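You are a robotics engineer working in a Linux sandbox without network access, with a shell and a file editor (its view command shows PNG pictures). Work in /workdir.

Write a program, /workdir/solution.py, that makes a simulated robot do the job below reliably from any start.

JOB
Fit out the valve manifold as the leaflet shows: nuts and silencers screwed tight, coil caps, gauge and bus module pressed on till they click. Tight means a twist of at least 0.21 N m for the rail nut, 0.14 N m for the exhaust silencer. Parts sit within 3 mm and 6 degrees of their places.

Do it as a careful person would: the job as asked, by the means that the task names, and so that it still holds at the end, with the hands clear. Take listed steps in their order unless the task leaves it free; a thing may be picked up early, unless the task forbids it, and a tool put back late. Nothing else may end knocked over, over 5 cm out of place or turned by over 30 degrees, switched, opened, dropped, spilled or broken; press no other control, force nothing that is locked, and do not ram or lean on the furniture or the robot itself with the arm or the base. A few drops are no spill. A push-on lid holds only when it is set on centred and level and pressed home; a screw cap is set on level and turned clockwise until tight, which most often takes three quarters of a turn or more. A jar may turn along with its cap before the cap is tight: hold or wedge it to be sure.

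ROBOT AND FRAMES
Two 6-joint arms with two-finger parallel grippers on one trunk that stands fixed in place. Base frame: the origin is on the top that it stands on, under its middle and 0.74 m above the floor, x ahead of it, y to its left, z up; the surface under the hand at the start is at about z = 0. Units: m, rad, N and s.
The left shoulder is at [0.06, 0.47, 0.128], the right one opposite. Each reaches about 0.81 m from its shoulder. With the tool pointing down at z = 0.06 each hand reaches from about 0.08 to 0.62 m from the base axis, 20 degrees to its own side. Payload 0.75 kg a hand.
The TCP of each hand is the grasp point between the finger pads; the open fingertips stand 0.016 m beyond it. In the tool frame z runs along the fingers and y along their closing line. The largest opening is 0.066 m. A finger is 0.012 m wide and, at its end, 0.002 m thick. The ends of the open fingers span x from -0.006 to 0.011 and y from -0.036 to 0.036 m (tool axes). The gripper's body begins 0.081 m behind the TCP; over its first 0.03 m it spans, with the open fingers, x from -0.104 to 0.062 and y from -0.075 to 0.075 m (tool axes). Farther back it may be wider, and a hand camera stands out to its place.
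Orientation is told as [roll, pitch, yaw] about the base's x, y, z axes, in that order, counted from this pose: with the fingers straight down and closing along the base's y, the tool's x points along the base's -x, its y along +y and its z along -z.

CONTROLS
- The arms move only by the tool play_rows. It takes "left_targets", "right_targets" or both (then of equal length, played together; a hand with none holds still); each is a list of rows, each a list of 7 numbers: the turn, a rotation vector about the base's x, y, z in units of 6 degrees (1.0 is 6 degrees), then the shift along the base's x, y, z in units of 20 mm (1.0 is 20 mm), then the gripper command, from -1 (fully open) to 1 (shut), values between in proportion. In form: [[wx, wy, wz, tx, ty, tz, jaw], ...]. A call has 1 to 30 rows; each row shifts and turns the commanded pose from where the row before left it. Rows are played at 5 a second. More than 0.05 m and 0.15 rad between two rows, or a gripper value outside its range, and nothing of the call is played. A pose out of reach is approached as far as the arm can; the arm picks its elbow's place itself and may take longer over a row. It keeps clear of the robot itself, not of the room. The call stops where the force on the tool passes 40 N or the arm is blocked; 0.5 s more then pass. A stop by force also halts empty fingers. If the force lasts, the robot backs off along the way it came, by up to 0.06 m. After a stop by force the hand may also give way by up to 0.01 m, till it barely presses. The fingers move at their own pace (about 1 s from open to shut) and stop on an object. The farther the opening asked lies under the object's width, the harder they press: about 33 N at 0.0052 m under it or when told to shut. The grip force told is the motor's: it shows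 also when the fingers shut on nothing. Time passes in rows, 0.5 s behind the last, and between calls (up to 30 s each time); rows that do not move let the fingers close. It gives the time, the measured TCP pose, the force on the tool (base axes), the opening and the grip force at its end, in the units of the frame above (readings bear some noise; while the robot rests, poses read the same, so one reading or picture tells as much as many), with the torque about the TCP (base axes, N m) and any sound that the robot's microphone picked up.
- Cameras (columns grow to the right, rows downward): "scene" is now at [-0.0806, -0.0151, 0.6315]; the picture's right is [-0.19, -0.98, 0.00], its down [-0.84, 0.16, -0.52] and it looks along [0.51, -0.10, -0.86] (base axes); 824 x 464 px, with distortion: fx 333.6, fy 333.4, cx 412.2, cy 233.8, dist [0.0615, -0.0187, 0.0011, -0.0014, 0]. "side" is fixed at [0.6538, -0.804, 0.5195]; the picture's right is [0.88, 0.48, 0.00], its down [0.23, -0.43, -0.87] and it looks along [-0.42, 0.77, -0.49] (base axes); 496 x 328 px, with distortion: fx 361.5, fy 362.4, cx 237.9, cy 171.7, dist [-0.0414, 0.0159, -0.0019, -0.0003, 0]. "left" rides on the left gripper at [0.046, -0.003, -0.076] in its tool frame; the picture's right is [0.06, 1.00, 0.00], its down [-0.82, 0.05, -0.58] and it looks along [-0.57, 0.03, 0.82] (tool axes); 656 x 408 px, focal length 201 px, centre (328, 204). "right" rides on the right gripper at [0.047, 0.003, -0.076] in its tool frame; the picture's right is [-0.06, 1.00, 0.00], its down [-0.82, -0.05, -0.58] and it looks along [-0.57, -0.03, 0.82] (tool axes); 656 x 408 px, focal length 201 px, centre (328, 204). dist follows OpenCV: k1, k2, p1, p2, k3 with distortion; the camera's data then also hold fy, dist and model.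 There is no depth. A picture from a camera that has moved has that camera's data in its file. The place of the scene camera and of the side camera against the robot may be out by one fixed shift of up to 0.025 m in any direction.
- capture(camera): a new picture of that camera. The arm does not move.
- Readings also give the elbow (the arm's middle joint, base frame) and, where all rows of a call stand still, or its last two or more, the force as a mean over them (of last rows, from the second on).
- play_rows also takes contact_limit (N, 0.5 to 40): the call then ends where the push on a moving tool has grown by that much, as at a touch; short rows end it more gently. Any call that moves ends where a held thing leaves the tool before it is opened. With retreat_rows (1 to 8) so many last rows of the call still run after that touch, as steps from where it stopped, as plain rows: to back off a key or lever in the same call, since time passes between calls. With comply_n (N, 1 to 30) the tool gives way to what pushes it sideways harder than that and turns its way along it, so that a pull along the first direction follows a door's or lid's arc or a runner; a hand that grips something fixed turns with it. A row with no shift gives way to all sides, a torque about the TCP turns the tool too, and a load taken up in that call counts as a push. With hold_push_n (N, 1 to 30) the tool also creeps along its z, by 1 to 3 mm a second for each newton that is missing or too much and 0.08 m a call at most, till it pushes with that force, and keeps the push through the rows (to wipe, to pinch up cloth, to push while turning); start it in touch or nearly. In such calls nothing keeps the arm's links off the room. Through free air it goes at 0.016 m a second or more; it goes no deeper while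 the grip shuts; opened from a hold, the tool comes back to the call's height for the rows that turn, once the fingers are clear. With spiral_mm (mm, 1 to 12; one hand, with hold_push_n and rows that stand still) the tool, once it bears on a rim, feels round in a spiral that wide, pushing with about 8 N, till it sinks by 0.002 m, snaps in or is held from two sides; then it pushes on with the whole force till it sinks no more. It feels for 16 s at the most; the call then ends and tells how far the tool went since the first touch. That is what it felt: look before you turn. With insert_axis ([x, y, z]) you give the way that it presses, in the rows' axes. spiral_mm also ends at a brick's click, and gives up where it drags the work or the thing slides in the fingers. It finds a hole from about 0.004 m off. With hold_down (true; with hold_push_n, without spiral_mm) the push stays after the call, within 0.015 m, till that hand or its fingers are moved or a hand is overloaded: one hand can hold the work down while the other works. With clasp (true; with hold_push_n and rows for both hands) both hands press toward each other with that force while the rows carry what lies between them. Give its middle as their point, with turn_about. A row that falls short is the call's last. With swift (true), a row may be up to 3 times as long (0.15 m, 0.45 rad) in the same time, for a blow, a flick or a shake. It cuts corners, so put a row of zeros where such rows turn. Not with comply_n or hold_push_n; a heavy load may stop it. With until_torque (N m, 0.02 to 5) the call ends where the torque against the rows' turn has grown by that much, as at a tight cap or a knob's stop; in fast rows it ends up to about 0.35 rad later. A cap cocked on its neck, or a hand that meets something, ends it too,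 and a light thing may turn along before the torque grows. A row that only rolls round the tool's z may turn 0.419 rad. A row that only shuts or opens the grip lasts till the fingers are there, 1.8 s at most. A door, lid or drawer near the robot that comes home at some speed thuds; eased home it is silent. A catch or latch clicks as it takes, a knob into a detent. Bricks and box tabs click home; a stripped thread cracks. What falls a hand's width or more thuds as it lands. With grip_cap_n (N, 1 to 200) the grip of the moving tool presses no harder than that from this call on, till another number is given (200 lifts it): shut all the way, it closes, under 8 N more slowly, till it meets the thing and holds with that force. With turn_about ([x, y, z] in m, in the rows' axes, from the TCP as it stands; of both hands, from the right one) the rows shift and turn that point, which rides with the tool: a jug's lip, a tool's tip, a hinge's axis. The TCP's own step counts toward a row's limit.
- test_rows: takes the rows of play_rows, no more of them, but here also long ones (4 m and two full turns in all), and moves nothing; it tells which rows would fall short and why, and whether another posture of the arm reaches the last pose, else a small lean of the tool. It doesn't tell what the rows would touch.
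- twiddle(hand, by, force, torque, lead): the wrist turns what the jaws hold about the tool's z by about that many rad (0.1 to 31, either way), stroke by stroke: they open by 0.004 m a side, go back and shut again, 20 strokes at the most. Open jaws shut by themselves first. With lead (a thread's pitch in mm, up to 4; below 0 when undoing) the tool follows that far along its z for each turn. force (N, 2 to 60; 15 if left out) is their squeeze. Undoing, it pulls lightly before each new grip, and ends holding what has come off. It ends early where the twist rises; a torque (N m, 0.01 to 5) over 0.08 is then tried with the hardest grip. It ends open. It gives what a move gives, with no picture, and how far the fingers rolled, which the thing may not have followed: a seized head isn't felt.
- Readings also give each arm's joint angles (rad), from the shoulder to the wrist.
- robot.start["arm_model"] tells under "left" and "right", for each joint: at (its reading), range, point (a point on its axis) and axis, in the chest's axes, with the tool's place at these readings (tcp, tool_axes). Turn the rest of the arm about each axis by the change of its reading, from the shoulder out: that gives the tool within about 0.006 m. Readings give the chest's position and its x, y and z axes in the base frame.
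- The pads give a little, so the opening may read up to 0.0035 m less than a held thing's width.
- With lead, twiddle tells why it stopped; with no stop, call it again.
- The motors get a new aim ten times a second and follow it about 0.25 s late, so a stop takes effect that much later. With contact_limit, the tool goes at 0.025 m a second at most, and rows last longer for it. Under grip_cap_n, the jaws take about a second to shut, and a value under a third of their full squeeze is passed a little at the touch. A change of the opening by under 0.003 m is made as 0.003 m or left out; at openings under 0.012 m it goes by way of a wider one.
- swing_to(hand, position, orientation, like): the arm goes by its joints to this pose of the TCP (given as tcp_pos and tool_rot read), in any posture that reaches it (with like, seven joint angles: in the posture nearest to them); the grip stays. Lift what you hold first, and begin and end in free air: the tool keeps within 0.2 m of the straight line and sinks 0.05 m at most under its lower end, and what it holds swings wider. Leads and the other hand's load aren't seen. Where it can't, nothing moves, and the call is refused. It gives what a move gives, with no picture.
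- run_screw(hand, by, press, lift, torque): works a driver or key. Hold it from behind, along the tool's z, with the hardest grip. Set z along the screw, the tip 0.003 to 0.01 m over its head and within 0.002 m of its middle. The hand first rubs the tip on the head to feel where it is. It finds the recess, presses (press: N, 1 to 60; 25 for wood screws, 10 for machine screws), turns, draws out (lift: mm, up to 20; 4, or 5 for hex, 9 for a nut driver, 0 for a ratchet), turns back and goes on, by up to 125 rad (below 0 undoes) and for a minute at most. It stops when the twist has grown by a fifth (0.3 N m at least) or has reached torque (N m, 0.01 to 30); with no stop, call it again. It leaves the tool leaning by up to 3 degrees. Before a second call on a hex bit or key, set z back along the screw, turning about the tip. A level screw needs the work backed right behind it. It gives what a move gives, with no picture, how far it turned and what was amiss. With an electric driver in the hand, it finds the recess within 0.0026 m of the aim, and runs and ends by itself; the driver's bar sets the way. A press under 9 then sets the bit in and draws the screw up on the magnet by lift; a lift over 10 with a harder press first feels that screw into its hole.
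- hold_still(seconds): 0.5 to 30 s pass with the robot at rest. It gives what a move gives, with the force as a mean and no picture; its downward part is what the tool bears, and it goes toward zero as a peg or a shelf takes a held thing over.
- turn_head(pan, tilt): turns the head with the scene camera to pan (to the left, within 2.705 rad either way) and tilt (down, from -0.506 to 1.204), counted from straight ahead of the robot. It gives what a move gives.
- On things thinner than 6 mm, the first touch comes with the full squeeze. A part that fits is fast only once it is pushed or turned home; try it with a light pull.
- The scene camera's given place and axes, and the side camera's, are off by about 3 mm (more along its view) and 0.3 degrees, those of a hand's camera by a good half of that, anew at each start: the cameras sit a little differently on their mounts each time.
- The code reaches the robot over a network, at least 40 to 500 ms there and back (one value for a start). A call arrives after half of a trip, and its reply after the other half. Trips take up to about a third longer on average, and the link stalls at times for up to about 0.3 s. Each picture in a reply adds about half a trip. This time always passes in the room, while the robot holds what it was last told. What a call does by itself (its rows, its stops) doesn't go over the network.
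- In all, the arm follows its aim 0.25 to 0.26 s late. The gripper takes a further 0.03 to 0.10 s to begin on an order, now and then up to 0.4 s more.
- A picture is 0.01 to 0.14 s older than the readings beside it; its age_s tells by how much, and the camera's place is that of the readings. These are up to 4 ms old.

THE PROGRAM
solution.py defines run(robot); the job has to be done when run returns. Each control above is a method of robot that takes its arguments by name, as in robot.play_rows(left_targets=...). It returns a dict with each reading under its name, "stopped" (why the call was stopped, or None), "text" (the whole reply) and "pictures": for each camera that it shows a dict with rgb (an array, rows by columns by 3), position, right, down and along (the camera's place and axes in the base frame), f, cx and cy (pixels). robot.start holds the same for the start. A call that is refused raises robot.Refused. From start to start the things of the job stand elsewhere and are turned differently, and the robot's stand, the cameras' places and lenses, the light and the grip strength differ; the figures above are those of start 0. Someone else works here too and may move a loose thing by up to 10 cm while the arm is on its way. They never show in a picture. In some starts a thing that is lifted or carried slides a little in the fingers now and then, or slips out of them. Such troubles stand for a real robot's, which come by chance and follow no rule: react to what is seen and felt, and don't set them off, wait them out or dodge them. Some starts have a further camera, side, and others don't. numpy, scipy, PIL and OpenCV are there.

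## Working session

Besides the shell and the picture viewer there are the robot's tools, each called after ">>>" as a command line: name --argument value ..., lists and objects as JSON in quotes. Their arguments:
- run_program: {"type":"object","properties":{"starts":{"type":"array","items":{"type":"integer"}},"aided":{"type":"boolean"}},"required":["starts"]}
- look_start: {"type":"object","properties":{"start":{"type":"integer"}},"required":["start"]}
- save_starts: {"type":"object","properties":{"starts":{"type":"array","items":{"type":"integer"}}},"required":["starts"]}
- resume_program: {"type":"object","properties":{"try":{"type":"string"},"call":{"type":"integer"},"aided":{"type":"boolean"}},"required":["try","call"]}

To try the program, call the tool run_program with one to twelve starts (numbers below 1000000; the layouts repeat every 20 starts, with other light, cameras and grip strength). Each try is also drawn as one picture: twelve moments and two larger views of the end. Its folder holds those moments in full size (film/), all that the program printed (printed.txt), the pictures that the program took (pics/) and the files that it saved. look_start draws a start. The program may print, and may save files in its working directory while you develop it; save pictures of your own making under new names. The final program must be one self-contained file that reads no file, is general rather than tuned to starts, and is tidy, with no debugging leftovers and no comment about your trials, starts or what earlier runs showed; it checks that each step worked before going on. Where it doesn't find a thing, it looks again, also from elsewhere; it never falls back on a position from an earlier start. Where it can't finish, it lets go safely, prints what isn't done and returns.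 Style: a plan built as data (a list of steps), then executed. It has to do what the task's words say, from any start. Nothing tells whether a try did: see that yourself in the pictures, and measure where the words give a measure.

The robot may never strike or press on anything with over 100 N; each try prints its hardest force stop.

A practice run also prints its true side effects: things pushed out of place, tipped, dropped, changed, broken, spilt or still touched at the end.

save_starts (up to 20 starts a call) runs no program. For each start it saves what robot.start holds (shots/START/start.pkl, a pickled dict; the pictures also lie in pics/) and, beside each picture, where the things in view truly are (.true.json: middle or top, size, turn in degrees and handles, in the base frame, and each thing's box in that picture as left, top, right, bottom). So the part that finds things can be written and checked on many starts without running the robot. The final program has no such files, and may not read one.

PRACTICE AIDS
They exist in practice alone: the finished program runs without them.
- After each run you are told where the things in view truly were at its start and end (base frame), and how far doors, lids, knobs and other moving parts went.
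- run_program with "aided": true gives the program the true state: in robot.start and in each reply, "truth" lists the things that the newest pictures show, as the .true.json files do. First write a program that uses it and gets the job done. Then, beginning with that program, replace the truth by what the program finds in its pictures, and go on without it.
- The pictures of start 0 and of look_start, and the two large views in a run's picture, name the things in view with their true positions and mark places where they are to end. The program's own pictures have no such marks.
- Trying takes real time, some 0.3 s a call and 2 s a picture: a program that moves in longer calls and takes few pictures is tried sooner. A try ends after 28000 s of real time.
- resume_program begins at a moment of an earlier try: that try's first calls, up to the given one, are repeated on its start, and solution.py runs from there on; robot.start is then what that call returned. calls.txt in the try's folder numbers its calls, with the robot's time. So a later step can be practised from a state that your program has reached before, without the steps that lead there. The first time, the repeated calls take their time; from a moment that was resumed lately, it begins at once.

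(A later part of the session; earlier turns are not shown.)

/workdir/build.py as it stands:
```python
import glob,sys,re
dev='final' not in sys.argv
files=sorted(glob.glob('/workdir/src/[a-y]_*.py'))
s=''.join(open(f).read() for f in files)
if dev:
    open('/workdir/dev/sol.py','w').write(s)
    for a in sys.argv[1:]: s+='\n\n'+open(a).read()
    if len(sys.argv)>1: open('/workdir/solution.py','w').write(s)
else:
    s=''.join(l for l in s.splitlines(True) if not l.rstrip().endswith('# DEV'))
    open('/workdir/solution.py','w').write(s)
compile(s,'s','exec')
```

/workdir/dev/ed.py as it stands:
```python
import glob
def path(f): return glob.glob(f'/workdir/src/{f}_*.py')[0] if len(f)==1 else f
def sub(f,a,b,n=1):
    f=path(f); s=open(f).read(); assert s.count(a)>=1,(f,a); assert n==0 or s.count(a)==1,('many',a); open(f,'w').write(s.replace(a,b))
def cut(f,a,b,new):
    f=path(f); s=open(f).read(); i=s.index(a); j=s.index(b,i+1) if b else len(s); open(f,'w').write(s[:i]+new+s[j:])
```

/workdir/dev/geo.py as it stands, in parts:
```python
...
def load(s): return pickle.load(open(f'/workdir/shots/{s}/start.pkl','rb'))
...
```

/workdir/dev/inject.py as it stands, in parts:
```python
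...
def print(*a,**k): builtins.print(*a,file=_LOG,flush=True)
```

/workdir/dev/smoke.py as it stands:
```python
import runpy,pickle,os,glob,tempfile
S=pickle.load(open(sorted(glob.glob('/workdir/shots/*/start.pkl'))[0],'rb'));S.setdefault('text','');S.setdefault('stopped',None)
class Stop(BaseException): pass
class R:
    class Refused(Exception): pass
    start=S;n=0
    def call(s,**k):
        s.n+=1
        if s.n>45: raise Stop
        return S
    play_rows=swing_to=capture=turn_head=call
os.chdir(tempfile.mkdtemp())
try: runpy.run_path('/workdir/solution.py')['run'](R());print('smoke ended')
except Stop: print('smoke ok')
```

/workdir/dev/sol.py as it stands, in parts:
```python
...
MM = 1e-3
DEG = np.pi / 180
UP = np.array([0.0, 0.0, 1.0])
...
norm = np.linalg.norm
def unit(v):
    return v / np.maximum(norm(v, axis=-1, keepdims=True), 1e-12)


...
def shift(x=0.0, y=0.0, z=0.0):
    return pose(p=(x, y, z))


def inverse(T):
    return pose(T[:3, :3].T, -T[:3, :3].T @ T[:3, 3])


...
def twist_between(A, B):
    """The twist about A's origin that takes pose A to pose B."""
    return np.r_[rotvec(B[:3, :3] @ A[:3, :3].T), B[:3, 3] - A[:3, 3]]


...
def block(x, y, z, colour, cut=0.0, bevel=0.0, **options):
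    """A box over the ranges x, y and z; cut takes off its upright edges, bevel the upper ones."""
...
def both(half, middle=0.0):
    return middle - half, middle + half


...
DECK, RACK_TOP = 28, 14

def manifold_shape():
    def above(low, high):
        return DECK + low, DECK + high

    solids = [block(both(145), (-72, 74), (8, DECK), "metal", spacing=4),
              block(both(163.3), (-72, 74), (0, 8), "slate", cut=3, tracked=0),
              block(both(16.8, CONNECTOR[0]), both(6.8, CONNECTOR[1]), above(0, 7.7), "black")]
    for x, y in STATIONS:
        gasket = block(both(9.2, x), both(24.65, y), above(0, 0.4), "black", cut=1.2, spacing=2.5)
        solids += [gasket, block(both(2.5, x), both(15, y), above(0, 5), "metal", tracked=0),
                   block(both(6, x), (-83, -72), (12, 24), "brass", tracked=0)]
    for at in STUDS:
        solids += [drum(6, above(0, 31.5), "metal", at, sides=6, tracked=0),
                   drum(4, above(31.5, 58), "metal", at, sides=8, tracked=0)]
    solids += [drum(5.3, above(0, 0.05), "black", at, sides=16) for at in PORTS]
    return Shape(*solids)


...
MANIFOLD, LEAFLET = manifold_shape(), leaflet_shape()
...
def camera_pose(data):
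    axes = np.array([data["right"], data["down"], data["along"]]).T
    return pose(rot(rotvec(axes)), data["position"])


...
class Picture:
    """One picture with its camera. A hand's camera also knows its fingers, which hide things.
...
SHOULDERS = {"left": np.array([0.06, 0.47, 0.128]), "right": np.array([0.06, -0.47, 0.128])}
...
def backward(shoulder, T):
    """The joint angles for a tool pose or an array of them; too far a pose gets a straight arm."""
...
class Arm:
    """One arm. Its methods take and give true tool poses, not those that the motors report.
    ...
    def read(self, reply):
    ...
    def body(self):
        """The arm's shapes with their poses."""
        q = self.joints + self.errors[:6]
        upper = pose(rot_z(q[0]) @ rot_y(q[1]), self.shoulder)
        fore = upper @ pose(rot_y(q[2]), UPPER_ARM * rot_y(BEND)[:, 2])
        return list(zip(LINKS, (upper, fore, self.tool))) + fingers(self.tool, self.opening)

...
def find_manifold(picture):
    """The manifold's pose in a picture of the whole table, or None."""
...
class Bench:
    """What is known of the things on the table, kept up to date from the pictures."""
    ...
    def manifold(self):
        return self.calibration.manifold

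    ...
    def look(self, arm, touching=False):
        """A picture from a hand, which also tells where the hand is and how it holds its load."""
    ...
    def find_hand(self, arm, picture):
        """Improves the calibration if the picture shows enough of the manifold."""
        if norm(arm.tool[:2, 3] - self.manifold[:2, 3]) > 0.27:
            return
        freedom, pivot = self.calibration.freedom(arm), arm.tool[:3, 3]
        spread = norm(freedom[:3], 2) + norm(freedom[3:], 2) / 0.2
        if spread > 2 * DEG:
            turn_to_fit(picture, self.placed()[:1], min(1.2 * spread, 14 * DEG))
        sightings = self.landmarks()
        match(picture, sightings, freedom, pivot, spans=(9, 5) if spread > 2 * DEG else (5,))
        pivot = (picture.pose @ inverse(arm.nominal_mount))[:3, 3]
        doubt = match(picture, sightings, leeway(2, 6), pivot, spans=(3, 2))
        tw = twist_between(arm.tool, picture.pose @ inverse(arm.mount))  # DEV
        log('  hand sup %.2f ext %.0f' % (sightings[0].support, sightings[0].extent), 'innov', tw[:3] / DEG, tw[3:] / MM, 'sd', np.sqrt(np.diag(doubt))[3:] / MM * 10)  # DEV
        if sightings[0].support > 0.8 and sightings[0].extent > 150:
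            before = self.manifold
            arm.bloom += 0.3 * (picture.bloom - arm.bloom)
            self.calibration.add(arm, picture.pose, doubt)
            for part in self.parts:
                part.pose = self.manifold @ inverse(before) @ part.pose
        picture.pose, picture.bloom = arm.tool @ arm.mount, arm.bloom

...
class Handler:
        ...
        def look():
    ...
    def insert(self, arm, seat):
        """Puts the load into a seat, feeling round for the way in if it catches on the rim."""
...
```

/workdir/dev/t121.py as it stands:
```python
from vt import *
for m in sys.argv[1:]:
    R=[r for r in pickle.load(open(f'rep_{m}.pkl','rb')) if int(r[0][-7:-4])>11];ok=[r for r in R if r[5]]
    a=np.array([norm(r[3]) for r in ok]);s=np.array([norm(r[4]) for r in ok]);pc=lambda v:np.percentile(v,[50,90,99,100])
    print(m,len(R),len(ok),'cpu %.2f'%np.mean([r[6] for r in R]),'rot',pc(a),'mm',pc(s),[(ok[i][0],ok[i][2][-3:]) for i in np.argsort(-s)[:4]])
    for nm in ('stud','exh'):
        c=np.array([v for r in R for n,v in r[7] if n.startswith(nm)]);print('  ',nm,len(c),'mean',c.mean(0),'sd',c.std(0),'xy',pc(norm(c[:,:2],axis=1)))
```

View /workdir/v/a.png

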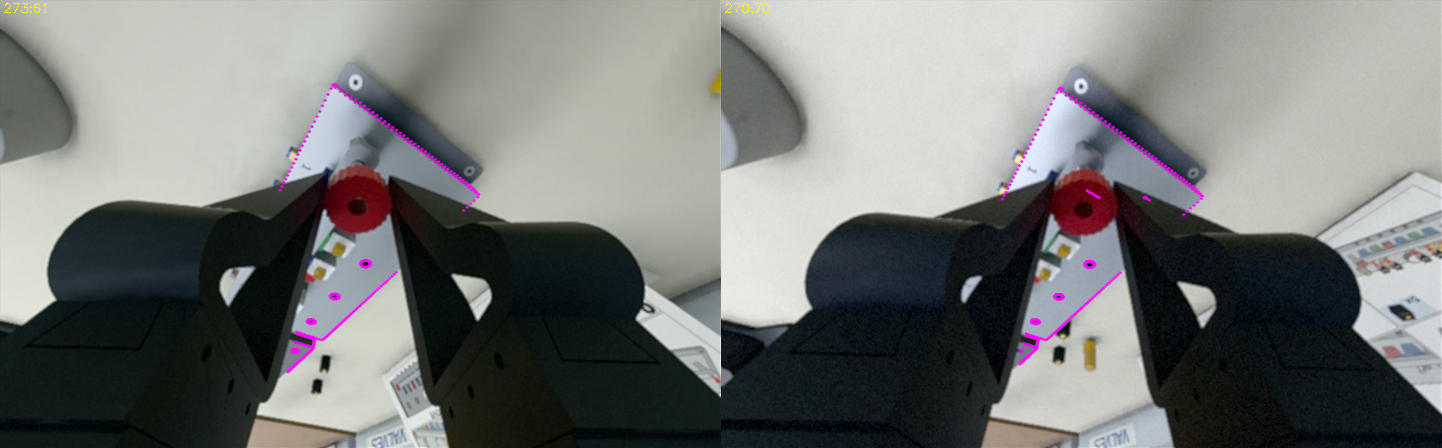

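```bash
cd /workdir && sed -n 84,125p src/b_solids.py
```

```text
    """A rigid thing made of solids, packed into arrays."""

    def __init__(self, *solids):
        self.solids = solids
        self.planes = np.array([np.resize(s.planes, (MAX_FACES, 4)) for s in solids])
        self.middles = np.array([s.middle for s in solids])
        self.radii = np.array([s.radius for s in solids])
        self.colours = np.array([s.colour for s in solids])
        self.corners = np.concatenate([s.corners for s in solids])
        self.edges = np.concatenate([s.edges for s in solids])
        self.points = np.r_[self.edges[::5, 0], self.corners[::3]]
        self.sharp = np.einsum("ij,ij->i", self.edges[:, 2], self.edges[:, 3]) < 0.3
        self.low, self.high = self.corners.min(0), self.corners.max(0)
        self.middle = (self.low + self.high) / 2
        self.radius = norm(self.corners - self.middle, axis=1).max()

    def edges_facing(self, eye):
        """Indices of the outline and the creases that face an eye in the shape's frame."""
        view = eye - self.edges[:, 0]
        a, b = (np.einsum("ij,ij->i", view, self.edges[:, k]) > 0 for k in (2, 3))
        return np.flatnonzero((a != b) | (a & self.sharp))

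    def distance(self, points):
        """A lower bound on how far each point, in the shape's frame, lies outside it."""
        heights = self.planes[:, :, :3] @ points.T + self.planes[:, :, 3:]
        return heights.max(1).min(0)


def gap_to(points, placed, margins=0.0, enough=0.05):
    """How near any of the points comes to any of the (shape, pose) pairs, up to enough."""
    gap, margins = enough, np.broadcast_to(margins, len(points))
    for shape, T in placed:
        local = (points - T[:3, 3]) @ T[:3, :3]
        outside = np.maximum(shape.low - local, local - shape.high).max(1)
        near = outside - margins < gap
        if near.any():
            gap = min(gap, (shape.distance(local[near]) - margins[near]).min())
    return gap


def cast(placed, eye, rays):
    """Where unit rays from eye first meet one of the (shape, pose) pairs.
```

```bash
cd /workdir/dev && python - <<'E'
s=open('sol.py').read()
a='''        a, b = (np.einsum("ij,ij->i", view, self.edges[:, k]) > 0 for k in (2, 3))
        return np.flatnonzero((a != b) | (a & self.sharp))
'''
assert a in s
for name,g in(('solh',.25),('soli',.45)):
    open(name+'.py','w').write(s.replace(a,f'''        a, b = (np.einsum("ij,ij->i", unit(view), self.edges[:, k]) for k in (2, 3))
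        return np.flatnonzero((np.maximum(a, b) > {g} * (self is MANIFOLD)*(self.edges[:,0,2]<.027)) & ((a * b <= 0) | self.sharp))
'''))
E
(OMP_NUM_THREADS=1 python t120s.py solh 036 & OMP_NUM_THREADS=1 python t120s.py soli 036; wait); python t121.py snap solh soli; python - <<'E'
import pickle,numpy as np
np.set_printoptions(precision=2,suppress=True);norm=np.linalg.norm
for m in('snap','solh','soli'):
    A=pickle.load(open(f'rep_{m}.pkl','rb'));R=[r for r in A if int(r[0][-7:-4])>11]
    T=[r for r in A if int(r[0][-7:-4])<11];print(m,'tour',len(T),sum(r[5] for r in T),min(int(r[2].split()[-1]) for r in T))
    for ld in('blue valve','clamp rail','rail nut','exhaust silencer','bus module','gauge','coil cap'):
        v=[r for r in R if r[1]==ld];print('  ',ld,len(v),'added',sum(r[5] for r in v),'xy',np.percentile([norm(r[4][:2]) for r in v],[50,90,98]))
E
```

```text
snap 1893 720 cpu 0.08 rot [0.11 0.34 0.51 1.11] mm [0.32 0.91 2.81 3.33] [('273/k/061.pkl', '153'), ('273/k/062.pkl', '152'), ('270/k/070.pkl', '155'), ('272/k/059.pkl', '155')]
   stud 342 mean [0.61 0.16 1.19] sd [0.97 0.48 0.32] xy [0.78 2.28 2.81 3.09]
   exh 275 mean [-0.02  0.22 -0.14] sd [0.33 0.38 0.74] xy [0.4  0.88 1.21 1.29]
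solh 1893 536 cpu 0.08 rot [0.09 0.19 0.33 1.11] mm [0.28 0.64 1.34 1.81] [('273/k/037.pkl', '185'), ('268/k/039.pkl', '186'), ('268/k/038.pkl', '198'), ('275/k/036.pkl', '162')]
   stud 342 mean [0.52 0.14 1.  ] sd [0.8  0.44 0.31] xy [0.68 1.81 2.27 2.59]
   exh 275 mean [-0.05  0.19 -0.09] sd [0.38 0.4  0.74] xy [0.46 0.89 1.42 1.56]
soli 1893 529 cpu 0.08 rot [0.09 0.19 0.33 1.11] mm [0.28 0.62 1.35 1.81] [('273/k/037.pkl', '185'), ('268/k/039.pkl', '186'), ('268/k/038.pkl', '198'), ('275/k/036.pkl', '162')]
   stud 342 mean [0.52 0.14 1.  ] sd [0.8  0.44 0.31] xy [0.68 1.82 2.27 2.59]
   exh 275 mean [-0.05  0.19 -0.09] sd [0.38 0.4  0.74] xy [0.46 0.9  1.41 1.54]
snap tour 120 120 374
   blue valve 168 added 144 xy [0.2  0.57 3.01]
   clamp rail 71 added 22 xy [0.41 1.22 2.21]
   rail nut 117 added 76 xy [0.45 2.06 2.43]
   exhaust silencer 100 added 0 xy [0.32 0.59 0.8 ]
   bus module 48 added 25 xy [0.37 0.63 0.76]
   gauge 68 added 0 xy [0.4  0.7  1.02]
   coil cap 313 added 0 xy [0.27 0.59 1.22]
solh tour 120 120 374
   blue valve 168 added 144 xy [0.2  0.57 3.01]
   clamp rail 71 added 22 xy [0.38 1.11 2.08]
   rail nut 117 added 0 xy [0.32 1.   2.04]
   exhaust silencer 100 added 0 xy [0.32 0.62 0.87]
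   bus module 48 added 0 xy [0.32 0.54 0.61]
   gauge 68 added 0 xy [0.32 0.69 0.96]
   coil cap 313 added 0 xy [0.26 0.53 1.44]
soli tour 120 120 374
   blue valve 168 added 144 xy [0.2  0.58 2.07]
   clamp rail 71 added 22 xy [0.37 1.37 2.85]
   rail nut 117 added 0 xy [0.33 1.06 2.03]
   exhaust silencer 100 added 0 xy [0.33 0.63 0.88]
   bus module 48 added 0 xy [0.32 0.54 0.61]
   gauge 68 added 0 xy [0.32 0.71 0.96]
   coil cap 313 added 0 xy [0.26 0.53 1.43]
```

```bash
cd /workdir && python - <<'E'
import sys;sys.path.insert(0,'dev')
from ed import *
sub('c','''def manifold_shape():
''','''def manifold_shape():
    """The bare manifold. Its body's lower edges hardly show, so they are not looked for."""
''')
sub('c','''    solids = [block(both(145), (-72, 74), (8, DECK), "metal", spacing=4),
              block(both(163.3)''','''    body = block(both(145), (-72, 74), (8, DECK), "metal", spacing=4)
    body.edges = body.edges[body.edges[:, 0, 2] > 9 * MM]
    solids = [body, block(both(163.3)''')
E
python build.py; cd dev; sed 's/if sightings\[0\].support > 0.8 and sightings\[0\].extent > 150:/if sightings[0].support > 0.8 and sum(s.trust * s.extent for s in sightings) > 170:/' sol.py > solk.py; cp sol.py solj.py
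(OMP_NUM_THREADS=1 python t120s.py solj 036 & OMP_NUM_THREADS=1 python t120s.py solk 036; wait); python t121.py solj solk; python - <<'E'
import pickle,numpy as np
np.set_printoptions(precision=2,suppress=True);norm=np.linalg.norm
for m in('solj','solk'):
    A=pickle.load(open(f'rep_{m}.pkl','rb'));R=[r for r in A if int(r[0][-7:-4])>11]
    T=[r for r in A if int(r[0][-7:-4])<11];print(m,'tour',len(T),sum(r[5] for r in T),min(int(r[2].split()[-1]) for r in T))
    for ld in('blue valve','clamp rail','rail nut','exhaust silencer','bus module','gauge','coil cap'):
        v=[r for r in R if r[1]==ld];print('  ',ld,len(v),'added',sum(r[5] for r in v),'xy',np.percentile([norm(r[4][:2]) for r in v],[50,90,98]))
E
sed -n 19,30p ../src/f_search.py
```

```text
solj 1893 534 cpu 0.07 rot [0.09 0.19 0.34 1.11] mm [0.28 0.61 1.17 1.81] [('273/k/037.pkl', '185'), ('268/k/037.pkl', '183'), ('267/k/013.pkl', '520'), ('267/k/065.pkl', '172')]
   stud 342 mean [0.53 0.15 1.  ] sd [0.79 0.44 0.31] xy [0.68 1.8  2.31 2.61]
   exh 275 mean [-0.05  0.19 -0.09] sd [0.39 0.4  0.74] xy [0.47 0.89 1.41 1.56]
solk 1893 1466 cpu 0.09 rot [0.12 0.28 0.55 1.12] mm [0.31 0.61 1.   2.54] [('264/k/047.pkl', '108'), ('273/k/037.pkl', '185'), ('267/k/172.pkl', ' 89'), ('268/k/037.pkl', '183')]
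   stud 341 mean [0.46 0.15 0.95] sd [0.74 0.46 0.37] xy [0.67 1.68 2.11 2.46]
   exh 275 mean [-0.05  0.16 -0.16] sd [0.4  0.41 0.75] xy [0.46 0.9  1.44 1.52]
solj tour 120 119 375
   blue valve 168 added 144 xy [0.21 0.58 3.56]
   clamp rail 71 added 22 xy [0.38 1.36 3.18]
   rail nut 117 added 0 xy [0.32 1.85 3.02]
   exhaust silencer 100 added 0 xy [0.32 0.63 0.88]
   bus module 48 added 0 xy [0.35 0.56 0.59]
   gauge 68 added 0 xy [0.32 0.72 0.99]
   coil cap 313 added 0 xy [0.26 0.53 1.7 ]
solk tour 120 119 375
   blue valve 168 added 153 xy [0.21 0.54 3.52]
   clamp rail 71 added 57 xy [0.28 1.22 2.33]
   rail nut 117 added 60 xy [0.31 1.87 2.93]
   exhaust silencer 100 added 73 xy [0.26 0.57 0.68]
   bus module 48 added 35 xy [0.28 0.49 0.61]
   gauge 68 added 32 xy [0.26 0.68 0.9 ]
   coil cap 313 added 209 xy [0.24 0.51 1.64]
def find_manifold(picture):
    """The manifold's pose in a picture of the whole table, or None."""
    poses = [pose(rot_z(-90 * DEG), (x, y, 0))
             for x in np.arange(0.2, 0.5, 0.08) for y in np.arange(-0.24, 0.25, 0.08)]
    rough = scan(picture, MANIFOLD, poses, [], 0.044, 0.004)[:3]
    poses = [T @ pose(rot_z(angle * DEG)) for _, T in rough for angle in range(-6, 7, 2)]
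    best = scan(picture, MANIFOLD, poses, [], 0.01, 0.002)[0][1]
    sighting = Sighting(MANIFOLD, best, leeway((0, 0, 2), (10, 10, 0)))
    match(picture, [sighting], leeway(0.3, 6), spans=(3, 2))
    return sighting.pose if sighting.support > 0.6 else None
```

```bash
cd /workdir && python - <<'E'
import sys;sys.path.insert(0,'dev')
from ed import *
sub('c','''    """The bare manifold. Its body's lower edges hardly show, so they are not looked for."""
''','''    """The bare manifold.

    At a grazing angle its body's lower edges can't be told from their neighbours, so they are
    made to face downward a little and count only when seen from well aside.
    """
''')
sub('c','''    body.edges = body.edges[body.edges[:, 0, 2] > 9 * MM]
''','''    body.edges[body.edges[:, 0, 2] < 9 * MM, 2:] -= 0.3 * UP
''')
E
python build.py; cd dev; cp sol.py solj.py; cat > t123.py <<'E'
import glob,pickle,numpy as np,sol,sol_old
d=[];n=0
for run in sorted(glob.glob('/workdir/runs/0[23]*_start*'))[-70:]:
    for f in sorted(glob.glob(run+'/k/*.pkl'))[10:11]:
        k=pickle.load(open(f,'rb'))
        if 'tool' in k: continue
        a,b=(m.find_manifold(m.Picture(k['data'])) for m in(sol,sol_old));n+=1
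        d.append(np.linalg.norm((a-b)[:3,3])*1e3 if a is not None and b is not None else 999)
print(n,np.percentile(d,[50,90,100]))
E
(OMP_NUM_THREADS=1 python t120s.py solj 036 & (OMP_NUM_THREADS=1 python t123.py; OMP_NUM_THREADS=1 python t122s.py solj 036); wait); python t121.py solj; python - <<'E'
import pickle,numpy as np
np.set_printoptions(precision=2,suppress=True);norm=np.linalg.norm
A=pickle.load(open(f'rep_solj.pkl','rb'));T=[r for r in A if int(r[0][-7:-4])<11];print('tour',len(T),sum(r[5] for r in T))
R=pickle.load(open(f'hgt_solj.pkl','rb'))
for nm in('stud 1','stud 2','exhaust 1','exhaust 2'):
    by={}
    for r in R:
        for n,v,t in r[7]:
            if n==nm and .5<t<7: by.setdefault(r[0][:3],[]).append(v-t)
    print(nm,*['%.2f'%np.median(v) for v in by.values()])
E
OMP_NUM_THREADS=1 python t117.py | sed 's/ sd.*//' | awk '/sil/{print prev $0; prev=""; next} {prev=$0}' | sed -n '1,3p;8p;11p;17p;21p'
```

```text
37 [0. 0. 0.]
solj 1893 539 cpu 0.08 rot [0.09 0.19 0.33 1.1 ] mm [0.28 0.64 1.36 1.81] [('273/k/037.pkl', '185'), ('268/k/039.pkl', '186'), ('268/k/038.pkl', '198'), ('275/k/036.pkl', '162')]
   stud 342 mean [0.52 0.14 1.  ] sd [0.8  0.44 0.31] xy [0.68 1.82 2.31 2.61]
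   exh 275 mean [-0.05  0.19 -0.09] sd [0.38 0.4  0.74] xy [0.46 0.9  1.41 1.55]
tour 120 119
stud 1 0.50 0.36 0.71 0.28 0.54 0.61
stud 2 0.96 0.65 0.94 1.24 0.84 1.08
exhaust 1 -0.35 -0.72 -0.37 -0.48 -0.42 -0.39
exhaust 2 -0.57 -0.47 -0.45 -0.52 -0.43 -0.27
808_right  hand sup 0.94 ext 120 innov [-0.03 -0.32  0.05] [-0.94 -0.31 -0.09]      sil 0.89 [0.21 0.06 5.47]
811_right  hand sup 0.96 ext 84 innov [0.12 0.   0.02] [-0.14 -0.23 -0.76]      sil 0.93 [0.22 0.22 3.72]
816_right  hand sup 0.95 ext 77 innov [ 0.06 -0.04  0.06] [-0.09 -0.09 -0.47]      sil 0.93 [0.25 0.43 3.88]
858_right  hand sup 0.97 ext 73 innov [ 0.06 -0.1   0.03] [-0.06 -0.15 -0.57]      sil 0.92 [0.09 0.04 0.66]
888_right  hand sup 0.97 ext 73 innov [ 0.08 -0.01 -0.02] [-0.03 -0.39 -0.53]      sil 0.91 [0.14 0.29 0.37]
963_right  hand sup 0.99 ext 134 innov [0.05 0.03 0.02] [-0.05  0.02 -0.63]      sil 0.89 [0.01 0.05 0.29]
1014_right  hand sup 0.98 ext 213 innov [ 0.03 -0.24  0.09] [-0.37 -0.25 -0.52]      sil 0.93 [-0.02  0.24 -0.51]
```

```bash
cd /workdir/dev && python - <<'E'
import pickle,numpy as np
np.set_printoptions(precision=2,suppress=True)
A=pickle.load(open(f'rep_solj.pkl','rb'));B={r[0]:r for r in pickle.load(open(f'rep_snap.pkl','rb'))}
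T=[r for r in A if int(r[0][-7:-4])<11]
for i,r in enumerate(T):
    if not r[5]:
        for q in T[i-1:i+3]: print(q[:6],'\n    old',B[q[0]][2:6])
print(sorted(float(r[2].split()[2]) for r in T)[:8])
E
```

```text
('273/k/010.pkl', None, '  hand sup 0.99 ext 707', array([-0.06,  0.23,  0.02]), array([ 0.4 , -0.04,  0.24]), True) 
    old ('  hand sup 0.99 ext 707', array([-0.06,  0.18,  0.03]), array([ 0.35, -0.04,  0.18]), True)
('274/k/001.pkl', None, '  hand sup 0.62 ext 682', array([ 0.66,  3.57, -3.75]), array([12.92,  0.87, -4.13]), False) 
    old ('  hand sup 0.99 ext 757', array([ 0.67,  0.37, -0.52]), array([ 2.87,  1.31, -3.69]), True)
('274/k/002.pkl', None, '  hand sup 1.00 ext 397', array([ 0.66,  0.25, -0.51]), array([ 5.07,  3.63, -3.91]), True) 
    old ('  hand sup 1.00 ext 397', array([-0.03, -0.07,  0.  ]), array([ 2.47,  1.95, -0.02]), True)
('274/k/003.pkl', None, '  hand sup 1.00 ext 688', array([0.14, 0.17, 0.14]), array([-1.49, -1.13, -0.74]), True) 
    old ('  hand sup 1.00 ext 715', array([0.06, 0.05, 0.1 ]), array([1.03, 0.42, 0.11]), True)
[0.62, 0.93, 0.94, 0.95, 0.95, 0.95, 0.96, 0.96]
```

```bash
cd /workdir/dev && cat > t124.py <<'E'
import sys,importlib,glob,pickle,numpy as np
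sol=importlib.import_module(sys.argv[1]);globals().update({k:v for k,v in vars(sol).items() if k[0]!='_'})
sol.trace=sol.keep=sol.log=lambda *a:0
class R: start=pickle.load(open('/workdir/shots/285/start.pkl','rb'))
rng=np.random.default_rng(0);res=[]
for run in sorted(glob.glob('/workdir/runs/0[23]*_start*/k')):
    for n in (1,6):
        try: d=pickle.load(open(f'{run}/{n:03d}.pkl','rb'))
        except OSError: continue
        if 'tool' not in d: continue
        for rep in range(2):
            arms=[Arm(R,k) for k in SHOULDERS];a=arms[d['arm']=='right'];a.nominal_mount=inverse(d['tool'])@d['pose']
            M=shift(*rng.uniform(-.013,.013,2))@d['manifold'];b=Bench(arms,M,M@d['leaflet'])
            a.reading=camera_pose(d['data'])@inverse(a.nominal_mount);a.joints=backward(a.shoulder,a.reading);a.opening=d['opening']
            sol.capture=lambda *_:d['data'];pic=b.look(a)
            e=twist_between(inverse(b.manifold)@pic.pose,inverse(d['manifold'])@d['pose'])
            res.append((len(b.calibration.views),norm(e[:3])/DEG))
r=np.array(res);print(sys.argv[1],len(r),'accepted',int(r[:,0].sum()),'worst accepted deg',r[r[:,0]>0,1].max().round(2))
E
time (OMP_NUM_THREADS=1 python t124.py sol & OMP_NUM_THREADS=1 python t124.py sol_old; wait)
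```

```text
sol_old 428 accepted 414 worst accepted deg 4.64
sol 428 accepted 414 worst accepted deg 4.52
real	1m20.412s
user	2m33.448s
sys	0m1.464s
```

```bash
cd /workdir && python build.py final && python dev/lint.py && cp solution.py bak/final038.py && cp -r src bak/src038 && python build.py dev/trace.py && OMP_NUM_THREADS=1 python dev/smoke.py | tail -3
```

```text
unused globals []
unknown attrs ['Refused', 'capture', 'equations', 'neighbors', 'play_rows', 'simplices', 'start', 'swing_to', 'test_rows']
unused attrs []
long lines []
smoke ok
```

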